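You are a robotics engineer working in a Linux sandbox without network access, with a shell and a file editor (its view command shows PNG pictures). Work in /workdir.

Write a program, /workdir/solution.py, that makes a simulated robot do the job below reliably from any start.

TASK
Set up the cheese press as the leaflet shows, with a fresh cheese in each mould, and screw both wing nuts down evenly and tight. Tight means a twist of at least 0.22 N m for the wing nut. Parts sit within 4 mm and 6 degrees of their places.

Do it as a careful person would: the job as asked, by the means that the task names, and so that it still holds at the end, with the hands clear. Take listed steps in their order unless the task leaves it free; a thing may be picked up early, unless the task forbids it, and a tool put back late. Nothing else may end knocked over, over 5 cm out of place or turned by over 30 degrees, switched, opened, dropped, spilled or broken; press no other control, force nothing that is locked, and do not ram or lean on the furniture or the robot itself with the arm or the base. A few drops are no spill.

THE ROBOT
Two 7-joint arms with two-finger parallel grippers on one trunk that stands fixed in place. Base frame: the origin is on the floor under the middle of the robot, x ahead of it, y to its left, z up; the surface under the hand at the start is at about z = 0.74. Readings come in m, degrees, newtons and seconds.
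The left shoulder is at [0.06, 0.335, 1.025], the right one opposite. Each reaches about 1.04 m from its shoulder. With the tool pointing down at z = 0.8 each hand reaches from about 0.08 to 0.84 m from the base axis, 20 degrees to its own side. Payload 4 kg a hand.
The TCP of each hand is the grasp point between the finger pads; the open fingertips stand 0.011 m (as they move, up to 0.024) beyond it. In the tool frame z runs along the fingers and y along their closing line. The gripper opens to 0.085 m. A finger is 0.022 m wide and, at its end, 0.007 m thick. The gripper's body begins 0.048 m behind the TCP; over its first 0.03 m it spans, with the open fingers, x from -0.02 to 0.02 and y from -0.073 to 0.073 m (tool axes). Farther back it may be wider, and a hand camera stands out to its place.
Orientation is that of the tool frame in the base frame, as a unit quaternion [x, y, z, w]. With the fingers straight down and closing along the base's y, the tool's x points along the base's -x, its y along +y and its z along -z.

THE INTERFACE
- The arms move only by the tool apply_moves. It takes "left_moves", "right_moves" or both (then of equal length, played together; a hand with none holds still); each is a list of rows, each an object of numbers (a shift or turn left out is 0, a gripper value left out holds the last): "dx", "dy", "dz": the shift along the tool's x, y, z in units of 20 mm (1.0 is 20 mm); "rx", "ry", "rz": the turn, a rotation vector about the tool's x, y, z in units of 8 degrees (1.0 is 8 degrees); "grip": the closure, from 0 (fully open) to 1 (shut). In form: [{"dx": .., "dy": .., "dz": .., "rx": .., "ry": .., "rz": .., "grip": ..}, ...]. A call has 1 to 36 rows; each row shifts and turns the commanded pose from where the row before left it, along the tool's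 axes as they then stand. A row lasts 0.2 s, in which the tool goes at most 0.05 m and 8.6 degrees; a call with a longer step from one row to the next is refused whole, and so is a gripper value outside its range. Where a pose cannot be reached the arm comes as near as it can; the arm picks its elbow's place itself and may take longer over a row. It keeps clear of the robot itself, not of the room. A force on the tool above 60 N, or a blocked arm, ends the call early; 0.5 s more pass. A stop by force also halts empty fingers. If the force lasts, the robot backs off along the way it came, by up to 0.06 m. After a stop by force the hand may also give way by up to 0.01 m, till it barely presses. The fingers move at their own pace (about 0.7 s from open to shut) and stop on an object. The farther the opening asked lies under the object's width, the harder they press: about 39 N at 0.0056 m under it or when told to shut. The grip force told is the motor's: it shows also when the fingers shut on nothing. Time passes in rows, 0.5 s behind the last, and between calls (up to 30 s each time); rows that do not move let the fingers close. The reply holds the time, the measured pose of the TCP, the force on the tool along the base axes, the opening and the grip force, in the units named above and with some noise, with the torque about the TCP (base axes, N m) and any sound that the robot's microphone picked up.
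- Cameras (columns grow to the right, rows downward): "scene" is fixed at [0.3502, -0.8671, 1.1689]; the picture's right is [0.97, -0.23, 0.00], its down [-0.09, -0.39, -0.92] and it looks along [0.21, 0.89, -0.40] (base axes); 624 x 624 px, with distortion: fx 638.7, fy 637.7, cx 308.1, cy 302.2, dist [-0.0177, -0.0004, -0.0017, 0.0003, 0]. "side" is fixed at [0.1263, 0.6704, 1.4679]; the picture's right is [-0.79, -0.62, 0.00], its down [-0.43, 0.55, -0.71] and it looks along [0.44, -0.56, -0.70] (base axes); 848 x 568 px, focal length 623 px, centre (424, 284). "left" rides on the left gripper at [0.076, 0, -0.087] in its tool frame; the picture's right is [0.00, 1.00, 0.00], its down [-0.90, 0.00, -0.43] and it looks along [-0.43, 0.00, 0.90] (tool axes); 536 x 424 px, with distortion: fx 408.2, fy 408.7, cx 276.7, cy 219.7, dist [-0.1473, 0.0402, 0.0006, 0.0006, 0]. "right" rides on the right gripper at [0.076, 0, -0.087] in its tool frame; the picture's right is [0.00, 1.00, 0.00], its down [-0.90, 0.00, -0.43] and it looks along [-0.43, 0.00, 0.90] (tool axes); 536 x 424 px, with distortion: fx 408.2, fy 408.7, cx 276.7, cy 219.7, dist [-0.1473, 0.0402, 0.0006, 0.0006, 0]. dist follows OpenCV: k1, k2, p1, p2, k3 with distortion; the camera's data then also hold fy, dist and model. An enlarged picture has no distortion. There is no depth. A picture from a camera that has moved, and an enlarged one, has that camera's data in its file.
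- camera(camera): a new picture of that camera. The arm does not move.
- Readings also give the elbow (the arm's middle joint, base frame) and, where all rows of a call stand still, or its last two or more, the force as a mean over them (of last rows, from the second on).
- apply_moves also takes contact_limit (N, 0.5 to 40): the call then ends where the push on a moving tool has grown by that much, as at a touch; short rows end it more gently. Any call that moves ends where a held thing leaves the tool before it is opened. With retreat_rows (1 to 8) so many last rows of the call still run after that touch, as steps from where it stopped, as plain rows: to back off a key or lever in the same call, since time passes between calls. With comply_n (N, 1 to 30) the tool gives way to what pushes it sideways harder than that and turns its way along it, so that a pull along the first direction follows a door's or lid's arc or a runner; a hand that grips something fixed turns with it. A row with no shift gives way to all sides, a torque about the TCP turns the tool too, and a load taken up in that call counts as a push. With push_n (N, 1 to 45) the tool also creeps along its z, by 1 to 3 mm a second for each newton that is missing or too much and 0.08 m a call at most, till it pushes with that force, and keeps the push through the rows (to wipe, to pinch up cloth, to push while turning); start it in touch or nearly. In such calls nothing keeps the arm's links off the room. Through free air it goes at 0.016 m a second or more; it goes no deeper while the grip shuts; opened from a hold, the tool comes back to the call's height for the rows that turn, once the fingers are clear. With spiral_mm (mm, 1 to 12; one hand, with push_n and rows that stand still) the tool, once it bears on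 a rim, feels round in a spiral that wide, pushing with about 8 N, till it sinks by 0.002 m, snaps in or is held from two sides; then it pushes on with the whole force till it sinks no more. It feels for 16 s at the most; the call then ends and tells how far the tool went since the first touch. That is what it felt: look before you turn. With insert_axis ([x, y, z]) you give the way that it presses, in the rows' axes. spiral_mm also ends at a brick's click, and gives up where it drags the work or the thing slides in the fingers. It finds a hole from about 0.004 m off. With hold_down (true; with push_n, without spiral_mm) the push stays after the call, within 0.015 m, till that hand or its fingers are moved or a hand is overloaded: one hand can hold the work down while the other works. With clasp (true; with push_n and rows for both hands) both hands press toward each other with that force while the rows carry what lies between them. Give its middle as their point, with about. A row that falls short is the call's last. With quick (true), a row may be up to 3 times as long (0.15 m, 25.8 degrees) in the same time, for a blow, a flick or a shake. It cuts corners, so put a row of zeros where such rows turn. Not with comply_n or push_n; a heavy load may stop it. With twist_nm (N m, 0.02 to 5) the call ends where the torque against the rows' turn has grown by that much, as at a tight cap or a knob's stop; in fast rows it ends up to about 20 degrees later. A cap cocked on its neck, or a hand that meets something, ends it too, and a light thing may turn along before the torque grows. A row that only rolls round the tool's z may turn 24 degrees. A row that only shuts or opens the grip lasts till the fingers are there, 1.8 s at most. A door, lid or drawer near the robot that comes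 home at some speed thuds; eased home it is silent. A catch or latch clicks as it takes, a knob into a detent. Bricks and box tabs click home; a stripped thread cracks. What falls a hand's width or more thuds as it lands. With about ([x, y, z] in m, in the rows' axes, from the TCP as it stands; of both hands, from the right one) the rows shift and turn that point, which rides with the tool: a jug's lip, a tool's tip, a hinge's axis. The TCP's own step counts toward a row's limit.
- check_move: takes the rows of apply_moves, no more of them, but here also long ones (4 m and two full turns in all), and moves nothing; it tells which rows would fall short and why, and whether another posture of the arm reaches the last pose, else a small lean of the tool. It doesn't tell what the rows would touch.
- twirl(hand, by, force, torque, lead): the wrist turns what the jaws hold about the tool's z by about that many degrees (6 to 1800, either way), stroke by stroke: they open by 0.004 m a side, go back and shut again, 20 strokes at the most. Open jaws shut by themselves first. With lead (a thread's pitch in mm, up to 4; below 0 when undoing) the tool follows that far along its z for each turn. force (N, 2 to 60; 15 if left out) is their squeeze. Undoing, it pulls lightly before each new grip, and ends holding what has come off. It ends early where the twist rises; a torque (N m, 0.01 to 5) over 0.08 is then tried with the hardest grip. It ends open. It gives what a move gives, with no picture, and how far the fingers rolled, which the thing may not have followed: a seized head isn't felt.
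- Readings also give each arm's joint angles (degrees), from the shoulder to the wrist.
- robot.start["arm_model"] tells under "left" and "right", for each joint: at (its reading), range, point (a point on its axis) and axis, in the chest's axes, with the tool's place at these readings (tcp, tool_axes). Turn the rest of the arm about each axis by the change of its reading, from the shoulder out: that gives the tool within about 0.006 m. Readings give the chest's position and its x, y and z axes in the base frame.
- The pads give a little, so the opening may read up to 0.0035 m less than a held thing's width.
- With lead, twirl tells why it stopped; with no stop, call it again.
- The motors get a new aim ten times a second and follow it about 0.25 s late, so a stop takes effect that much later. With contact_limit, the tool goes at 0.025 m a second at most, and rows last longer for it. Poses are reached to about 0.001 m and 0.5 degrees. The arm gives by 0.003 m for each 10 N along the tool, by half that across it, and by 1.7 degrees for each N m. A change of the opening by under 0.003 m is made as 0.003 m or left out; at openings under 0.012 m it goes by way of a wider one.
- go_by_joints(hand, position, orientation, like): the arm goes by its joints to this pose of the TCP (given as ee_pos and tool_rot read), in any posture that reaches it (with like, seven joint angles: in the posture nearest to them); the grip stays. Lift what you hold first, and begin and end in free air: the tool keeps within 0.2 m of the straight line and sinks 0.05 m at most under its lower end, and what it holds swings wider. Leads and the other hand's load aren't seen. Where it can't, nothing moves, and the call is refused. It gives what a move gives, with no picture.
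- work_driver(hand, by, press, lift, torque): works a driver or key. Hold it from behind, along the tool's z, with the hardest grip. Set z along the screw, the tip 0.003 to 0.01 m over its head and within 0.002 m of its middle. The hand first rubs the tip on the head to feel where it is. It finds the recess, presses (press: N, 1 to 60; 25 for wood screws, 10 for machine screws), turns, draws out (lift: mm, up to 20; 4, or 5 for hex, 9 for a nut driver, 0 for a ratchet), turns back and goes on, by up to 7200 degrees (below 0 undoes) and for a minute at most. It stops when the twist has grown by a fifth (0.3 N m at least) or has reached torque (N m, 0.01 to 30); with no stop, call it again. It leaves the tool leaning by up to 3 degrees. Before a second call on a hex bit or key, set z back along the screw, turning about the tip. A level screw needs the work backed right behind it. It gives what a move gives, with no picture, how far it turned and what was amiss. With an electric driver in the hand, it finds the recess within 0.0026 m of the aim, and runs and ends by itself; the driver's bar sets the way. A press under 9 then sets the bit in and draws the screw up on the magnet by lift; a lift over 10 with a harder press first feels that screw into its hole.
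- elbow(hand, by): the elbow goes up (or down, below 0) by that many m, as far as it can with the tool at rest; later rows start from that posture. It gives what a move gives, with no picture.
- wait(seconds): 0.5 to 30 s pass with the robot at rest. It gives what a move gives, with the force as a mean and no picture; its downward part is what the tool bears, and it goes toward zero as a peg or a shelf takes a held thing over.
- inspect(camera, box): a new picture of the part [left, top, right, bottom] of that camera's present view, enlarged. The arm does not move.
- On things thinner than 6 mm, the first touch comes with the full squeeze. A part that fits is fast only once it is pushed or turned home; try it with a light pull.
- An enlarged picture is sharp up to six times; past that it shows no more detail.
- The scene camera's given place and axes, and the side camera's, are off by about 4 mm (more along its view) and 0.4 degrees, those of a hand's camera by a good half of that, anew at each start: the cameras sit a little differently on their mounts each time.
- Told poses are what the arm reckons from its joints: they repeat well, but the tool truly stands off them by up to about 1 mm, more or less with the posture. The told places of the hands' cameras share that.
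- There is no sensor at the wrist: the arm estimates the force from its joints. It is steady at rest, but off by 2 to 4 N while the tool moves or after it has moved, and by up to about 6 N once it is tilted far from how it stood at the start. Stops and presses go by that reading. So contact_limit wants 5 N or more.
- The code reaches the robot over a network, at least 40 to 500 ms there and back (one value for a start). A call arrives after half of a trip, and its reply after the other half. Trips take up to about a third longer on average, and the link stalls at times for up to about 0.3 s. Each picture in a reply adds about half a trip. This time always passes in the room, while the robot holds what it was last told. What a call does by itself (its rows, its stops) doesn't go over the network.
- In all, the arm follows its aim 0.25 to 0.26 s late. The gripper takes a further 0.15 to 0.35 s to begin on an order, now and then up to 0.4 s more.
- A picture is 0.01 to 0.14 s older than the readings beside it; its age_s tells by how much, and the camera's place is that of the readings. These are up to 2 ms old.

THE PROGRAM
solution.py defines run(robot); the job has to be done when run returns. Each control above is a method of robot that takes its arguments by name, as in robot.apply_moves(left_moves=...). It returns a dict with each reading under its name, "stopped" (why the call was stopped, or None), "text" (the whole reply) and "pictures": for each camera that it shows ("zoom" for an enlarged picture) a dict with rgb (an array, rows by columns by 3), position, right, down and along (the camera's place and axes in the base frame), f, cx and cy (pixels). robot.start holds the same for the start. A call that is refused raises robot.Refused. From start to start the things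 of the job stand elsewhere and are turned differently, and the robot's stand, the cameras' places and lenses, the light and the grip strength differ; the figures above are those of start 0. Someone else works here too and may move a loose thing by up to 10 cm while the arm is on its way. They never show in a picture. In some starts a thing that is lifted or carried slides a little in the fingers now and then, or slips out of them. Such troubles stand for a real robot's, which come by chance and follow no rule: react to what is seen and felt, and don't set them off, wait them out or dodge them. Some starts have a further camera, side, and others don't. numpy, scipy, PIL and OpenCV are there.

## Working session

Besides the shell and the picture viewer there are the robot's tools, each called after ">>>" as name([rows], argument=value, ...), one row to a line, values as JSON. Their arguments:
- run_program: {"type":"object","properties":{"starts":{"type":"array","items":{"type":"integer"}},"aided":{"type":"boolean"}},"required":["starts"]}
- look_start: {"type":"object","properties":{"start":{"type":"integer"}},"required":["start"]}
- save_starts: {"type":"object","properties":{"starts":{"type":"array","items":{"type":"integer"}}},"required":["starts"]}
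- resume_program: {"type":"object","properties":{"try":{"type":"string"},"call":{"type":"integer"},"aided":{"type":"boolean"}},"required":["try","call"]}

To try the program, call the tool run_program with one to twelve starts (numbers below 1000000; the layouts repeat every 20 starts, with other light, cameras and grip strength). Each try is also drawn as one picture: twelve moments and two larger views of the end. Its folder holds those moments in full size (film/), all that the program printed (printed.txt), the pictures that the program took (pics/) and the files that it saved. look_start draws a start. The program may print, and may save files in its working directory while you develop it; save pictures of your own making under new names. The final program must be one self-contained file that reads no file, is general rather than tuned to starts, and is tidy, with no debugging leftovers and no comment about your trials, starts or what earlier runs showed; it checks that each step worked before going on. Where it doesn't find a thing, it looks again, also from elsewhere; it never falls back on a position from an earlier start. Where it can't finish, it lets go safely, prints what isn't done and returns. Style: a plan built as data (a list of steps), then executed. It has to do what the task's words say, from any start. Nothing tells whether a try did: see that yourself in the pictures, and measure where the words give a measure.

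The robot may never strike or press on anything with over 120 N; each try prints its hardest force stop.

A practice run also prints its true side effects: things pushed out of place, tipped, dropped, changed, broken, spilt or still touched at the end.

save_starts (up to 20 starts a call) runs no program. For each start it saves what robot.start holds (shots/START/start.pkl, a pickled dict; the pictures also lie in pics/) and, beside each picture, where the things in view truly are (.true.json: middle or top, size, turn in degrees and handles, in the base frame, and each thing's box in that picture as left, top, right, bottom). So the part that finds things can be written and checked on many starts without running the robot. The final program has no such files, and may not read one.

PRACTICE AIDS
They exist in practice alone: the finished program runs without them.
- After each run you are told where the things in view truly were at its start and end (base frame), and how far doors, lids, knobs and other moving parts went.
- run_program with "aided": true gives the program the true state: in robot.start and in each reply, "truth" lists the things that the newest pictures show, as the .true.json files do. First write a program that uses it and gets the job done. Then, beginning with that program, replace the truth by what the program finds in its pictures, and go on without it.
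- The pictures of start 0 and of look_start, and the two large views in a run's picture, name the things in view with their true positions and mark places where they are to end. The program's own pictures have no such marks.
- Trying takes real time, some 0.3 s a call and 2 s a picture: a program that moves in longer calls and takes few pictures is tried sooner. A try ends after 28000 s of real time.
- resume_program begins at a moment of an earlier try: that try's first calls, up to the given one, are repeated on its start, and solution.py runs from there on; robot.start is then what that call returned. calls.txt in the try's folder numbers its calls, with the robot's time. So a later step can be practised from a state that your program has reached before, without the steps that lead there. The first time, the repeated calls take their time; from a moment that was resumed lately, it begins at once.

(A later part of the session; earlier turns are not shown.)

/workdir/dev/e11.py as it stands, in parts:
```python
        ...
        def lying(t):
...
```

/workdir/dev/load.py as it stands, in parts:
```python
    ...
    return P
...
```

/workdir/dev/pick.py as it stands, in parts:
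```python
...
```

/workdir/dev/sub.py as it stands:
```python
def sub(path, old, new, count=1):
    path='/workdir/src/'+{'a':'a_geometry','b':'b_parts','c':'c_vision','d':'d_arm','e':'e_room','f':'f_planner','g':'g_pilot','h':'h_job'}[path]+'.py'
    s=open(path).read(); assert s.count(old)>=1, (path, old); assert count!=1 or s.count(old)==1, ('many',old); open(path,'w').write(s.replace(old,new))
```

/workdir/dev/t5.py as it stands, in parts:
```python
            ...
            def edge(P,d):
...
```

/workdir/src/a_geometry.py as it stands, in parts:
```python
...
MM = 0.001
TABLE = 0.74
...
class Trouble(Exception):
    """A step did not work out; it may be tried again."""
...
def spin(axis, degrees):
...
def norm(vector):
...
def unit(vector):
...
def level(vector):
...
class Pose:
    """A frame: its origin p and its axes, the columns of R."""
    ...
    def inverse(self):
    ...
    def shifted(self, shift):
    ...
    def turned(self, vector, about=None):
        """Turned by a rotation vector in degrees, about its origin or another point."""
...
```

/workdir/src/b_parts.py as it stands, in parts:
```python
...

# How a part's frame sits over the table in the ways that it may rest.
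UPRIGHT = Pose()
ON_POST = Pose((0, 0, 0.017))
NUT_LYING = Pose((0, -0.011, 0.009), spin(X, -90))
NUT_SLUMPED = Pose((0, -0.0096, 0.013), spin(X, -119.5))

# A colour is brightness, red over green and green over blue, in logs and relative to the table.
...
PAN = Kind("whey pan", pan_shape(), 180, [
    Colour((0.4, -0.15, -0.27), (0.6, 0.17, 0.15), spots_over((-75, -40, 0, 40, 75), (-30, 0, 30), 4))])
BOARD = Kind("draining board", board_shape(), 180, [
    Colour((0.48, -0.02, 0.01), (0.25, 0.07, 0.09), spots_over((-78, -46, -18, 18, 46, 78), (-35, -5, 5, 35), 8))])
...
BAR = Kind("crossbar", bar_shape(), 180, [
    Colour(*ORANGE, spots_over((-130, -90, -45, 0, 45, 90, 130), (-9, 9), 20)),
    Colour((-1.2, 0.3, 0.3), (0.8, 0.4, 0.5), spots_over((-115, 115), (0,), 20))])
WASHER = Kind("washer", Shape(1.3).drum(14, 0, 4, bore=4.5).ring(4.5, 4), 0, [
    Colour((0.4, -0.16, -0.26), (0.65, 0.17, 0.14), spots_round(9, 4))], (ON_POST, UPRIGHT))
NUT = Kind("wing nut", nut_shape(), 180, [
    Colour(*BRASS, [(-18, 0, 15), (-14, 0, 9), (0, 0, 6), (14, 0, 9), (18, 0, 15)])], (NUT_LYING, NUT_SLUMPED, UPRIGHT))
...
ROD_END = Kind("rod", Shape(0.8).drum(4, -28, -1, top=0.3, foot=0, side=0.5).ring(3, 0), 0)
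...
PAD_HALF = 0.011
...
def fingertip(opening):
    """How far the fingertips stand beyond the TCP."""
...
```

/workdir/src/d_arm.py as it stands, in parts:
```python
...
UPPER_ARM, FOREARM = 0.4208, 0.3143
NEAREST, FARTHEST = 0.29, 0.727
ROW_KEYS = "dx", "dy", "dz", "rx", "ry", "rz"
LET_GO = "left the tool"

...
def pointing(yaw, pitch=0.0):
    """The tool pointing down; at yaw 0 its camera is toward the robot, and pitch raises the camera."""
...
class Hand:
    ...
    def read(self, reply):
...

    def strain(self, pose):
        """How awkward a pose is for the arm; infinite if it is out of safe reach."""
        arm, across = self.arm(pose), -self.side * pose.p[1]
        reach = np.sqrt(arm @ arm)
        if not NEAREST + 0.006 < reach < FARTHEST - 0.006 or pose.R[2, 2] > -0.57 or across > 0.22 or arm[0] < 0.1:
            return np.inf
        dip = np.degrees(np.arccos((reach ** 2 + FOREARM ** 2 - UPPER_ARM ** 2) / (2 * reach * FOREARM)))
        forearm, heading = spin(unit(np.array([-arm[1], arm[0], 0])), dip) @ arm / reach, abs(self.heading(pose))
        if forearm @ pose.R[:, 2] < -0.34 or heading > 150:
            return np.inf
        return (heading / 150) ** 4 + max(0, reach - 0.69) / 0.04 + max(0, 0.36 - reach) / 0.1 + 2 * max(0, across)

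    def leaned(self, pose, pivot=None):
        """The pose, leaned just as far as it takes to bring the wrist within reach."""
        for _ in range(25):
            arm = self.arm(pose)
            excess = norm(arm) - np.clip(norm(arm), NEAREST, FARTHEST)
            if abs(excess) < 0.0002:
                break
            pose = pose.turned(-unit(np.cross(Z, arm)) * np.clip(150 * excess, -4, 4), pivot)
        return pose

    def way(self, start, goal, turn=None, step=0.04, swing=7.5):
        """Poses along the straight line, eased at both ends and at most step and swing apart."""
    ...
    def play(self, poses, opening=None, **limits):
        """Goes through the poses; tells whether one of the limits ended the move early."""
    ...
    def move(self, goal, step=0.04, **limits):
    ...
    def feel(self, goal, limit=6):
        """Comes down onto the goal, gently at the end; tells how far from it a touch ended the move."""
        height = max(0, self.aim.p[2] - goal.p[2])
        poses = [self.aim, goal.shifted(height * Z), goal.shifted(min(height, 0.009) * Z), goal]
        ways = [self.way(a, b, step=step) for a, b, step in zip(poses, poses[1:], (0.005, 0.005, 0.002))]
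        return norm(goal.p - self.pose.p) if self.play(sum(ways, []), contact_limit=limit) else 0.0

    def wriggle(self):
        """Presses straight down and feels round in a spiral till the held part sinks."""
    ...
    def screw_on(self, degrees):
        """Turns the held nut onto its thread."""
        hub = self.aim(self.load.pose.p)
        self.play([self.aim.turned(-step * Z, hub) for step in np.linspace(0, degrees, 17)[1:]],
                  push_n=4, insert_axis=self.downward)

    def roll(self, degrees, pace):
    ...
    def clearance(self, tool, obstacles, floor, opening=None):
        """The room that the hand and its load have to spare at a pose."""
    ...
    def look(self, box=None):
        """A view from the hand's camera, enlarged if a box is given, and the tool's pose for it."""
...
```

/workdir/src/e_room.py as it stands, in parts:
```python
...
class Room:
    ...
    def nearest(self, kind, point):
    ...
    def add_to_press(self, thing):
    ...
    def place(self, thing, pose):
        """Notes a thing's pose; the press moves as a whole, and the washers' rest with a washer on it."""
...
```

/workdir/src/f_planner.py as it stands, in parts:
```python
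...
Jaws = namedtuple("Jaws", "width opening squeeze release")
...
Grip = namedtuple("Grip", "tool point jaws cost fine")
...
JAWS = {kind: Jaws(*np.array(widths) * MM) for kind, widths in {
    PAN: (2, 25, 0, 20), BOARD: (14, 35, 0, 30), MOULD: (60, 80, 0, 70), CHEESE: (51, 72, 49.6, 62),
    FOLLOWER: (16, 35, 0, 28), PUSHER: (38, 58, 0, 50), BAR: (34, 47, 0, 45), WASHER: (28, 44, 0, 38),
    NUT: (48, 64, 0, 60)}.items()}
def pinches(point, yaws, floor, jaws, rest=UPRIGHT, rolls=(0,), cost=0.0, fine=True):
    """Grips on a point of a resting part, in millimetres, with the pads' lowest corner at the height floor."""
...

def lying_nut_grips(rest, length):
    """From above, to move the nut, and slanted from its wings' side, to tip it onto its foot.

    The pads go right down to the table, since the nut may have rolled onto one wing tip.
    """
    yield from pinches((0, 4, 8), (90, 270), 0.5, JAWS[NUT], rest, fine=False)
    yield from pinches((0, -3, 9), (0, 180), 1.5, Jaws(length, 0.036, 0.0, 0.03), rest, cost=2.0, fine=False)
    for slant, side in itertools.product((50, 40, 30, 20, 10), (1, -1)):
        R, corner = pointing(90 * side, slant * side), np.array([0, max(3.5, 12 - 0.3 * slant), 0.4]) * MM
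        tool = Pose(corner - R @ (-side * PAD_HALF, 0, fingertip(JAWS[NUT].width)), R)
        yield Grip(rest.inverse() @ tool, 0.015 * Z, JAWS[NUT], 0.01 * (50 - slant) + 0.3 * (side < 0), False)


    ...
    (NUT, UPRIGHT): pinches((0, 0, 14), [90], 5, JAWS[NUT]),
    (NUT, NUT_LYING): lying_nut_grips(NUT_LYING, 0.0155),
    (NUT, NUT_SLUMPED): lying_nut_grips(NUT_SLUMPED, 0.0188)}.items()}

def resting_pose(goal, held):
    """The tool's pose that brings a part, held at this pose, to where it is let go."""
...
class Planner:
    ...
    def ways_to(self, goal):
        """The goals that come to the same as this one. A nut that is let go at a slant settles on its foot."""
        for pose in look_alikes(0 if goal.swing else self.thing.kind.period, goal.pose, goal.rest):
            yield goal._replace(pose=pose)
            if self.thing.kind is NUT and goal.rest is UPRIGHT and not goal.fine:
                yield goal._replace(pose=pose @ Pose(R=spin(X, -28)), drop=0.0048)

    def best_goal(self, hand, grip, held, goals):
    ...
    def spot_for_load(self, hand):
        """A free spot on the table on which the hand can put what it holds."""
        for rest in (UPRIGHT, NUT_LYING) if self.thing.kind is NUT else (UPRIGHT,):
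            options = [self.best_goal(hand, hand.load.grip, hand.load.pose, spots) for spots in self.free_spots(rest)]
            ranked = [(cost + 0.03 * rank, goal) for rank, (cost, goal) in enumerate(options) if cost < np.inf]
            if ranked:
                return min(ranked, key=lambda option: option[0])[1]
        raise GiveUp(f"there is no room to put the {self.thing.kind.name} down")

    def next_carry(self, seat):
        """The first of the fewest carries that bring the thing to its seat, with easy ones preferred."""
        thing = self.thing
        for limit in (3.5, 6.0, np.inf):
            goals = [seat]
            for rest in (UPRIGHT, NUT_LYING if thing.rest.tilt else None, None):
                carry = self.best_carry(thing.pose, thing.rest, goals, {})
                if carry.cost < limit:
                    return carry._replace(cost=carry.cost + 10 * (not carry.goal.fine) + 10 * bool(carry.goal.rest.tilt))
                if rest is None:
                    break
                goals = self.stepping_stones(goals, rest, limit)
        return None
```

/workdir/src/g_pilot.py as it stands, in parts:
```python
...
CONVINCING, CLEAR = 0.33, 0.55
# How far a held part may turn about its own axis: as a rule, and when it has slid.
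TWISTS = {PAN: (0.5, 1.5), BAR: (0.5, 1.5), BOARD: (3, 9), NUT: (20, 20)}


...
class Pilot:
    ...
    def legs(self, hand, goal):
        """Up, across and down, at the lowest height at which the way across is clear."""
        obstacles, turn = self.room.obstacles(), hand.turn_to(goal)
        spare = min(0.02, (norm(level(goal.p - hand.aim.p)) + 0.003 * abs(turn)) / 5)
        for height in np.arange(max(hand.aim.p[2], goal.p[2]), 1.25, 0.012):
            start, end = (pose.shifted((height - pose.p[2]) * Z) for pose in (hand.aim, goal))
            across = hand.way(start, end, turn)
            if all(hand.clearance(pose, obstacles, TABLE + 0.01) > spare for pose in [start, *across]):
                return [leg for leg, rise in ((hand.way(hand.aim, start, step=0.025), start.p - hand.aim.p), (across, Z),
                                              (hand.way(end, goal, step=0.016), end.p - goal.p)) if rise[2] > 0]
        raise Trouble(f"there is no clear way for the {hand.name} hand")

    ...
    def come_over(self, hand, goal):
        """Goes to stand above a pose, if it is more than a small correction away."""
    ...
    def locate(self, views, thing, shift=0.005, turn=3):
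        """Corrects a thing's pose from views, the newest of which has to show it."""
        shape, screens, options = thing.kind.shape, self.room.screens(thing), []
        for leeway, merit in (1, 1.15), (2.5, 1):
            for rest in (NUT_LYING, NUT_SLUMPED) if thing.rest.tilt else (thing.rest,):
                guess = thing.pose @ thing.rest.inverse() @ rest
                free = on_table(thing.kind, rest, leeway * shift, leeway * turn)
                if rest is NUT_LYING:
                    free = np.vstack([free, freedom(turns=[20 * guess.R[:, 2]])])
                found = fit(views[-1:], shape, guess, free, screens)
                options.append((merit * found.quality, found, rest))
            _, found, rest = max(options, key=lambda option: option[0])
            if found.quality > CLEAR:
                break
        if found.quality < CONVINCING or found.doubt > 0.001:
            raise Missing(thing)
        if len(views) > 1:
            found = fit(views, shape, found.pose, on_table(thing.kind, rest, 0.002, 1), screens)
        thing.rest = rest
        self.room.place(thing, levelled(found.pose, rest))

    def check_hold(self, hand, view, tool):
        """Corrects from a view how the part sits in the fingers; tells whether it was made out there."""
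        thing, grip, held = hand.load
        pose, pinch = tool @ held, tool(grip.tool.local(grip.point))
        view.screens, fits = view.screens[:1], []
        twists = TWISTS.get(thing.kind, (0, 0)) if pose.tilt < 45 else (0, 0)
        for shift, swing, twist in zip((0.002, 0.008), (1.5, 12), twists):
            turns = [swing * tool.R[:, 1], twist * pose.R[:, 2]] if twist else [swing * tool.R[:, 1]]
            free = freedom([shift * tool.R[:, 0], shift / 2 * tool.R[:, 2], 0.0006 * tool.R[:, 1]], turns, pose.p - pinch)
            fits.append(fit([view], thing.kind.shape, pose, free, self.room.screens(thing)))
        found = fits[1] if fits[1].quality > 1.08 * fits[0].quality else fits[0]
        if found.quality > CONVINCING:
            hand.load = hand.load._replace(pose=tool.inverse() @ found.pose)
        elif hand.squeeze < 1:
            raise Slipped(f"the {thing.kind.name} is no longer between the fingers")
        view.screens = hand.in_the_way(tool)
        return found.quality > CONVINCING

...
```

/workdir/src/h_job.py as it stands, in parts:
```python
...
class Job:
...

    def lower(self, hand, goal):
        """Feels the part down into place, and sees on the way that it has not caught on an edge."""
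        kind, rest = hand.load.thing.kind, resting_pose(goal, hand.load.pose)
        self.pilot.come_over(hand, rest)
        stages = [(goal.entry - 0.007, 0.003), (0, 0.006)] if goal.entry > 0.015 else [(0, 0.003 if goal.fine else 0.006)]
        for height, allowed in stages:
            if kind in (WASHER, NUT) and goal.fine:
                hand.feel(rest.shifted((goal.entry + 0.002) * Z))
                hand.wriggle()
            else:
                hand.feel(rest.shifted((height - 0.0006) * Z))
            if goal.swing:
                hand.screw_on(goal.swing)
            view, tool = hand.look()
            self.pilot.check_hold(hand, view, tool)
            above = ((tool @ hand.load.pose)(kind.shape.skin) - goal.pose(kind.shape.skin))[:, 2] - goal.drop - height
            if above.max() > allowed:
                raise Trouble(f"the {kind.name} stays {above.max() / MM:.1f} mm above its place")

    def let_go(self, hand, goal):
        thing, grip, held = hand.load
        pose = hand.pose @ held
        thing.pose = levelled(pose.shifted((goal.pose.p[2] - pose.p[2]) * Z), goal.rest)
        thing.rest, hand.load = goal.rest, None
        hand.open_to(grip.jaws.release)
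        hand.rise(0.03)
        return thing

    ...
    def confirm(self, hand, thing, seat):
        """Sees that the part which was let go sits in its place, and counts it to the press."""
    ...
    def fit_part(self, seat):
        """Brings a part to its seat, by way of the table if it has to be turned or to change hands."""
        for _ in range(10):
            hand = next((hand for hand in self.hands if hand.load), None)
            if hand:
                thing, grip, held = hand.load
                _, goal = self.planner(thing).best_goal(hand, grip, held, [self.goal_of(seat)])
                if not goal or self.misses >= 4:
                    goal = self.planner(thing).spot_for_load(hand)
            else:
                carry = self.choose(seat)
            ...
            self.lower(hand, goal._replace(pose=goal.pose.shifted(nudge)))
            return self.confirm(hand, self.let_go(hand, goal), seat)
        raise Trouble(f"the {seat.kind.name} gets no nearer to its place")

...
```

```bash
cd /workdir
cat > solution.py <<'E'
def run(robot):
    r=robot.start; print(r['right_ee_pos'],r['right_tool_rot'],r['right_joint angles'],r['right_elbow'])
    import numpy as np
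    from scipy.spatial.transform import Rotation as R
    up=R.from_quat(r['right_tool_rot']).as_matrix()[2]*.5
    rows=[dict(dx=up[0],dy=up[1],dz=up[2])]
    print(robot.check_move(right_moves=rows*4)['text'][:600])
    for i in range(4):
        r=robot.apply_moves(right_moves=rows); print(r['right_ee_pos'],r['right_joint angles'],r['right_elbow'],r['stopped'])
    print(r['text'][:400])
E
python - <<'E'
import pickle
s=pickle.load(open('/workdir/shots/2/start.pkl','rb')); print([j['range'] for j in s['arm_model']['right']['joints']] if 'joints' in s['arm_model']['right'] else s['arm_model']['right'])
E
```

```text
{'at': [30.18, 25.74, 54.16, 86.69, -21.09, 78.28, -154.47], 'range': [[-175.0, 175.0], [-126.0, 126.0], [-175.0, 175.0], [2.0, 145.0], [-175.0, 175.0], [-117.0, 117.0], [-175.0, 175.0]], 'point': [[0.06, -0.33, -0.1284], [0.0627, -0.3346, 0.0], [0.1449, -0.2942, 0.1895], [0.226, -0.2427, 0.3768], [0.4124, -0.3252, 0.3325], [0.5061, -0.3697, 0.3111], [0.5064, -0.3696, 0.1436]], 'axis': [[0.0, 0.0, 1.0], [-0.5027, 0.8645, 0.0], [-0.3754, -0.2183, -0.9008], [0.3368, 0.8733, -0.352], [-0.8837, 0.4222, 0.2018], [0.4312, 0.9023, 0.0005], [-0.0013, 0.0001, 1.0]], 'slides': [False, False, False, False, False, False, False], 'tcp': [0.5065, -0.3696, 0.0016], 'tool_axes': [[-1.0, 0.0003, -0.0013], [0.0003, 1.0, -0.0001], [0.0013, -0.0001, -1.0]]}
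```

>>> resume_program(try="028_start2", call=93)

```text
start 2: the program ran to its end; ended at 249 s after 5 calls; force stops 0; side effects: none; picture: runs/029_start2/film.png
truly, at the start (base frame, m): cheese press base middle [0.474, -0.035, 0.819], turned -96.0 degrees; whey pan middle [0.299, 0.045, 0.75], turned -90.0 degrees; draining board middle [0.307, -0.166, 0.758], turned 89.0 degrees; cheese mould middle [0.311, 0.257, 0.765], turned -106.0 degrees; fresh cheese middle [0.393, 0.357, 0.762], turned 109.0 degrees; follower middle [0.489, 0.19, 0.755], turned 48.0 degrees; pusher block middle [0.474, -0.408, 0.755], turned -87.0 degrees; washer middle [0.527, -0.241, 0.759], turned -113.0 degrees; cheese mould middle [0.276, 0.362, 0.765], turned 90.0 degrees; fresh cheese middle [0.407, 0.279, 0.762], turned 85.0 degrees; follower middle [0.552, 0.284, 0.755], turned 106.0 degrees; pusher block middle [0.36, -0.302, 0.755], turned -19.0 degrees; washer middle [0.507, -0.287, 0.759], turned -113.0 degrees; crossbar middle [0.613, -0.092, 0.75], turned -95.0 degrees; wing nut middle [0.283, -0.335, 0.749], turned 80.0 degrees; wing nut middle [0.397, -0.415, 0.749], turned 42.0 degrees
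truly, at the end (base frame, m): cheese press base middle [0.477, -0.038, 0.819], turned -98.0 degrees; whey pan middle [0.299, 0.045, 0.75], turned -90.0 degrees; draining board middle [0.307, -0.166, 0.758], turned 89.0 degrees; cheese mould middle [0.311, 0.257, 0.765], turned -106.0 degrees; fresh cheese middle [0.393, 0.357, 0.762], turned 109.0 degrees; follower middle [0.489, 0.19, 0.755], turned 48.0 degrees; pusher block middle [0.474, -0.408, 0.755], turned -87.0 degrees; washer middle [0.527, -0.241, 0.759], turned -113.0 degrees; cheese mould middle [0.276, 0.362, 0.765], turned 90.0 degrees; fresh cheese middle [0.407, 0.279, 0.762], turned 85.0 degrees; follower middle [0.552, 0.284, 0.755], turned 106.0 degrees; pusher block middle [0.36, -0.302, 0.755], turned -19.0 degrees; washer middle [0.507, -0.287, 0.759], turned -113.0 degrees; crossbar middle [0.613, -0.092, 0.75], turned -95.0 degrees; wing nut middle [0.461, -0.152, 0.906], turned -126.0 degrees; wing nut middle [0.38, -0.228, 0.748], turned 25.0 degrees
[0.4429, -0.2454, 0.7656] [0.939, 0.012, -0.343, 0.006] [12.6, 61.2, 7.5, 74.6, -9.7, 84.8, -0.6] [0.4221, -0.255, 1.2268]
every row is in reach
[0.4425, -0.2455, 0.7734] [12.6, 60.4, 7.5, 74.8, -9.6, 85.4, -0.7] [0.4189, -0.2559, 1.2321] None
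[0.442, -0.2456, 0.7828] [12.6, 59.4, 7.5, 74.9, -9.5, 86.2, -0.8] [0.4149, -0.2559, 1.2379] None
[0.4419, -0.2454, 0.7931] [12.6, 58.4, 7.5, 75.0, -9.4, 87.2, -0.9] [0.4109, -0.2569, 1.2449] None
[0.4414, -0.2456, 0.8032] [12.6, 57.4, 7.5, 75.0, -9.3, 88.1, -1.0] [0.4079, -0.2579, 1.2509] None
clock: 249.2
left_ee_pos: [0.3803, 0.44, 1.0599]
left_tool_rot: [1.0, 0.0, 0.0, -0.002]
left_ft_force: [-0.6, 0.4, -1.1]
left_ft_torque: [-0.15, 0.12, -0.02]
left_grip_width: 0.0851
left_finger_force: 0.2
left_joint angles: [-29.9, 4.9, -11.9, 98.9, 1.2, 76.2, 17.7]
left_elbow: [0.087, 0.3519, 1.4441]
right_ee_pos: [0.4414, -0.2456, 0.8032]
right_tool_rot: [0.94, 0.012, -0.342, 0.006]
right_ft_for
```

```bash
cd /workdir && python - <<'E'
exec(open('dev/sub.py').read())
sub('b',"NUT_LYING = Pose((0, -0.011, 0.009), spin(X, -90))\n","NUT_LYING = Pose((0, -0.011, 0.009), spin(X, -90))\nNUT_ROLLED = Pose(NUT_LYING.p, NUT_LYING.R)\n")
sub('b',"# How a part's frame sits over the table in the ways that it may rest.\n","# How a part's frame sits over the table in the ways that it may rest. A nut may lie on its hub with\n# its wings level, or have rolled onto one wing tip, or have slumped onto both.\n")
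s=open('src/f_planner.py').read()
a=s.index('def lying_nut_grips'); b=s.index('GRIPS = ')
s=s[:a]+'''def lying_nut_grips(rest, length):
    """From above, to move the nut, and slanted from its wings' side, to tip it onto its foot."""
    endwise = Jaws(length * MM, 0.036, 0.0, 0.028)
    yield from pinches((0, -3, 9), (0, 180), 1.5, endwise, rest, cost=1.0, fine=False)
    yield from pinches((0, 4, 8), (90, 270), 0.5, JAWS[NUT], rest, cost=2.0 * (rest is NUT_ROLLED), fine=False)
    for slant, side in itertools.product((50, 40, 30, 20, 10), (1, -1)) if rest is not NUT_ROLLED else ():
        R, corner = pointing(90 * side, slant * side), np.array([0, max(3.5, 12 - 0.3 * slant), 0.4]) * MM
        tool = Pose(corner - R @ (-side * PAD_HALF, 0, fingertip(JAWS[NUT].width)), R)
        yield Grip(rest.inverse() @ tool, 0.015 * Z, JAWS[NUT], 0.01 * (50 - slant) + 0.3 * (side < 0), False)


'''+s[b:]
open('src/f_planner.py','w').write(s)
sub('f',"lying_nut_grips(NUT_LYING, 0.0155),\n","lying_nut_grips(NUT_LYING, 16),\n    (NUT, NUT_ROLLED): lying_nut_grips(NUT_ROLLED, 16.5),\n")
sub('f',"(NUT_SLUMPED, 0.0188)","(NUT_SLUMPED, 18.8)")
sub('f','''            if self.thing.kind is NUT and goal.rest is UPRIGHT and not goal.fine:
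                yield goal._replace(pose=pose @ Pose(R=spin(X, -28)), drop=0.0048)
''','''            if goal.rest is NUT_SLUMPED:
                yield goal._replace(drop=0.007)
            elif self.thing.kind is NUT and not goal.fine:
                yield goal._replace(pose=pose @ Pose(R=spin(X, -28)), drop=0.0048)
''')
sub('f',"for rest in (UPRIGHT, NUT_LYING) if self","for rest in (UPRIGHT, NUT_SLUMPED) if self")
sub('f',"(UPRIGHT, NUT_LYING if thing.rest.tilt","(UPRIGHT, NUT_SLUMPED if thing.rest.tilt")
sub('g','''        thing.rest = rest
''','''        thing.rest = NUT_ROLLED if rest is NUT_LYING and abs(found.pose.R[2, 0]) > 0.1 else rest
''')
sub('g','''        twists = TWISTS.get(thing.kind, (0, 0)) if pose.tilt < 45 else (0, 0)
        for shift, swing, twist in zip((0.002, 0.008), (1.5, 12), twists):
            turns = [swing * tool.R[:, 1], twist * pose.R[:, 2]] if twist else [swing * tool.R[:, 1]]
''','''        for shift, swing, play in zip((0.002, 0.008), (1.5, 12), PLAY.get(thing.kind, [(0, 0, 0)] * 2)):
            turns = [swing * tool.R[:, 1]] + [turn for turn in (pose.R * play).T if turn.any()]
''')
sub('g','''# How far a held part may turn about its own axis: as a rule, and when it has slid.
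TWISTS = {PAN: (0.5, 1.5), BAR: (0.5, 1.5), BOARD: (3, 9), NUT: (20, 20)}
''','''# How far a held part may turn about its own axes: as a rule, and when it has slid.
PLAY = {PAN: [(0, 0, 0.5), (0, 0, 1.5)], BAR: [(0, 0, 0.5), (0, 0, 1.5)],
        BOARD: [(0, 0, 3), (0, 0, 9)], NUT: [(0, 7, 5), (0, 8, 20)]}
''')
sub('g','''        for height in np.arange(max(hand.aim.p[2], goal.p[2]), 1.25, 0.012):
            start, end = (pose.shifted((height - pose.p[2]) * Z) for pose in (hand.aim, goal))
            across = hand.way(start, end, turn)
            if all(hand.clearance(pose, obstacles, TABLE + 0.01) > spare for pose in [start, *across]):
''','''        for height in np.arange(min(hand.aim.p[2], goal.p[2]), 1.25, 0.012):
            start, end = (pose.shifted(max(0, height - pose.p[2]) * Z) for pose in (hand.aim, goal))
            across = hand.way(start, end, turn)
            if all(hand.clearance(pose, obstacles, TABLE + 2 * spare) > spare for pose in [start, *across]):
''')
sub('d','''    def strain(self, pose):
''','''    def forearm(self, pose):
        """The forearm's direction with the elbow up."""
        arm = self.arm(pose)
        reach = np.clip(norm(arm), NEAREST, FARTHEST)
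        dip = np.degrees(np.arccos((reach ** 2 + FOREARM ** 2 - UPPER_ARM ** 2) / (2 * reach * FOREARM)))
        return spin(unit(np.array([-arm[1], arm[0], 0])), dip) @ unit(arm)

    def strain(self, pose):
''')
sub('d','''        dip = np.degrees(np.arccos((reach ** 2 + FOREARM ** 2 - UPPER_ARM ** 2) / (2 * reach * FOREARM)))
        forearm, heading = spin(unit(np.array([-arm[1], arm[0], 0])), dip) @ arm / reach, abs(self.heading(pose))
        if forearm @ pose.R[:, 2] < -0.34 or heading > 150:
''','''        heading = abs(self.heading(pose))
        if heading > 150 or self.forearm(pose) @ pose.R[:, 2] < SHARPEST + 0.04:
''')
sub('d','''        """The pose, leaned just as far as it takes to bring the wrist within reach."""
        for _ in range(25):
            arm = self.arm(pose)
            excess = norm(arm) - np.clip(norm(arm), NEAREST, FARTHEST)
            if abs(excess) < 0.0002:
                break
            pose = pose.turned(-unit(np.cross(Z, arm)) * np.clip(150 * excess, -4, 4), pivot)
        return pose
''','''        """The pose, leaned just as far as it takes for the wrist to reach it and to bend to it."""
        for _ in range(25):
            arm, forearm = self.arm(pose), self.forearm(pose)
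            excess = norm(arm) - np.clip(norm(arm), NEAREST, FARTHEST)
            overbent = SHARPEST - forearm @ pose.R[:, 2]
            if abs(excess) > 0.0002:
                pose = pose.turned(-unit(np.cross(Z, arm)) * np.clip(150 * excess, -4, 4), pivot)
            elif overbent > 0.002:
                pose = pose.turned(unit(np.cross(pose.R[:, 2], forearm)) * 35 * overbent, pivot)
            else:
                break
        return pose
''')
sub('d',"NEAREST, FARTHEST = 0.29, 0.727\n","NEAREST, FARTHEST = 0.29, 0.727\nSHARPEST = np.cos(np.radians(112))\n")
sub('d','''        """Comes down onto the goal, gently at the end; tells how far from it a touch ended the move."""''','''        """Comes down onto the goal, gently at the end; tells how far from it something held the hand up."""''')
sub('d','''        return norm(goal.p - self.pose.p) if self.play(sum(ways, []), contact_limit=limit) else 0.0
''','''        touched = self.play(sum(ways, []), contact_limit=limit)
        return norm(self.pose.p - goal.p) if touched else self.pose.p[2] - goal.p[2]
''')
sub('d','''        """Turns the held nut onto its thread."""
        hub = self.aim(self.load.pose.p)
        self.play([self.aim.turned(-step * Z, hub) for step in np.linspace(0, degrees, 17)[1:]],
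                  push_n=4, insert_axis=self.downward)
''','''        """Turns the held nut onto its thread, and off again unless it then holds against a light pull."""
        hub, steps = self.aim(self.load.pose.p), np.linspace(0, degrees, 17)[1:]
        self.play([self.aim.turned(-step * Z, hub) for step in steps], push_n=4, insert_axis=self.downward)
        start = self.aim
        self.play([start.shifted(lift * MM * Z) for lift in (1, 2, 3, 4, 4)], contact_limit=15)
        if self.pose.p[2] > start.p[2] + 0.0016:
            self.play([self.aim.turned(step * Z, hub) for step in steps])
            raise Trouble("the wing nut has not taken on its thread")
        self.play([start.shifted(MM * Z)], contact_limit=15)
''')
s=open('src/h_job.py').read()
a=s.index('    def lower(self'); b=s.index('    def let_go')
s=s[:a]+'''    def lower(self, hand, goal):
        """Feels the part down into place, and sees on the way that it has not caught on an edge."""
        kind, rest = hand.load.thing.kind, resting_pose(goal, hand.load.pose)
        self.pilot.come_over(hand, rest)
        stages = [(goal.entry - 0.007, 0.003), (0, 0.006)] if goal.entry > 0.015 else [(0, 0.003 if goal.fine else 0.006)]
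        for height, allowed in stages:
            if hand.feel(rest.shifted((height - 0.0006) * Z)) > 0.0022 and kind in (WASHER, NUT) and goal.fine:
                hand.wriggle()
                rod = self.room.nearest(ROD_END, goal.pose.p)
                self.room.place(rod, rod.pose.shifted(level(hand.pose(hand.load.pose.p) - rod.pose.p)))
            view, tool = hand.look()
            self.pilot.check_hold(hand, view, tool)
            above = ((tool @ hand.load.pose)(kind.shape.skin) - goal.pose(kind.shape.skin))[:, 2] - goal.drop - height
            if above.max() > allowed:
                raise Trouble(f"the {kind.name} stays {above.max() / MM:.1f} mm above its place")

'''+s[b:]
s=s.replace('''            return self.confirm(hand, self.let_go(hand, goal), seat)
''','''            if not seat.swing:
                return self.confirm(hand, self.let_go(hand, goal), seat)
            hand.screw_on(seat.swing)
            return self.room.add_to_press(self.let_go(hand, goal))
''')
open('src/h_job.py','w').write(s)
E
python dev/p1.py 0 1 2 3 4 5 6 7 8 9 | sed 's/ pan.*was[LR][^ ]* nut/ nut/' & python dev/p1.py 10 11 12 13 14 15 16 17 18 19 | sed 's/ pan.*was[LR][^ ]* nut/ nut/'; wait
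```

```text
0 2s nutR~:1.4/50 nutR:0.1 nutR~:2.2/10 nutL:0.1
1 6s nutR~:1.8/10 nutR:0.2 nutR~:1.5 nutR~:1.5/50 nutL:0.2
2 5s nutR~:1.4/40 nutR:0.1 nutR~:1.6 nutL~:2.0/50 nutL:0.1
3 2s nutR~:0.9/50 nutR:0.1 nutR~:0.9/50 nutL:0.3
4 5s nutR~:1.8/20 nutR:0.2 nutR~:1.8/10 nutL~:1.4/50 nutL:0.1
5 4s nutR~:1.6/10 nutR:0.1 nutR~:2.1/20 nutL~:1.5/50 nutL:0.1
6 3s nutR~:1.6/10 nutR:0.1 nutR~:1.6/10 nutL:0.1
7 5s nutR~:1.2/50 nutR:1.2/20 nutR~:1.5 nutL~:1.3/50 nutL:0.1
8 5s nutR~:1.4/40 nutR:0.1 nutR~:2.2/10 nutL~:1.4/50 nutL:0.1
9 2s nutR~:1.4/40 nutR:0.1 nutR~:2.0/50 nutL:0.2
10 7s nutR~:1.4/40 nutR:0.1 nutR~:1.9 nutR~:1.3/50 nutL:0.2
11 9s nutR~:1.7[3s] nutR~:2.3/40 nutR:0.1 nutR~:1.7 nutR~:1.3/50 nutL:0.2
12 2s nutR~:1.0/50 nutR:0.1 nutR~:1.7/20 nutL:0.2
13 2s nutR~:1.4/30 nutR:0.1 nutR~:1.8/20 nutL:0.2
14 4s nutR~:1.6/20 nutR:0.1 nutR~:1.7/20 nutR~:2.0/40 nutL:0.1
15 2s nutR~:1.0/50 nutR:0.1 nutR~:1.4/40 nutL:0.2
16 5s nutR~:1.0/50 nutR:0.1 nutR~:1.8 nutR~:1.6/50 nutL:0.2
17 3s nutR~:1.4/40 nutR:0.1 nutR~:1.4/40 nutL:0.1
18 2s nutR~:0.9/50 nutR:1.6/20 nutR~:1.6/10 nutL:0.1
19 5s nutR~:1.8/50 nutR:0.1 nutR~:1.6 nutR~:1.6/50 nutL:0.2
```

```bash
cd /workdir && wc -l src/* && cat dev/build.py
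```

```text
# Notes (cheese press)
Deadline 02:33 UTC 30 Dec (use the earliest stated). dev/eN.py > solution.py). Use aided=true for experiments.
  237 src/a_geometry.py
  181 src/b_parts.py
  290 src/c_vision.py
  242 src/d_arm.py
  178 src/e_room.py
  171 src/f_planner.py
  157 src/g_pilot.py
  305 src/h_job.py
 1761 total
import sys, glob, base64, zlib
src=''.join(open(f).read() for f in sorted(glob.glob('/workdir/src/*.py')))
a=dict(x.split('=') for x in sys.argv[1:] if '=' in x)
if 'final' not in sys.argv:
    resume={}
    for item in filter(None,a.get('resume','').split(',')):
        run,call=item.split(':'); line=[l for l in open(f'/workdir/runs/{run}/calls.txt') if l.split()[0]==call][0]
        resume[float(line.split()[1])]=(int(call),base64.b64encode(zlib.compress(open(f'/workdir/runs/{run}/state_{call}.pkl','rb').read())))
    src+='\n'+open('/workdir/dev/pick.py').read()+open('/workdir/dev/footer.py').read()+'_STOP=%s\n_RESUME=%r\n'%(a.get('stop',99),resume)
    if 'extra' in a: src+=open(a['extra']).read()
compile(src,'s','exec'); open('/workdir/solution.py','w').write(src)
```

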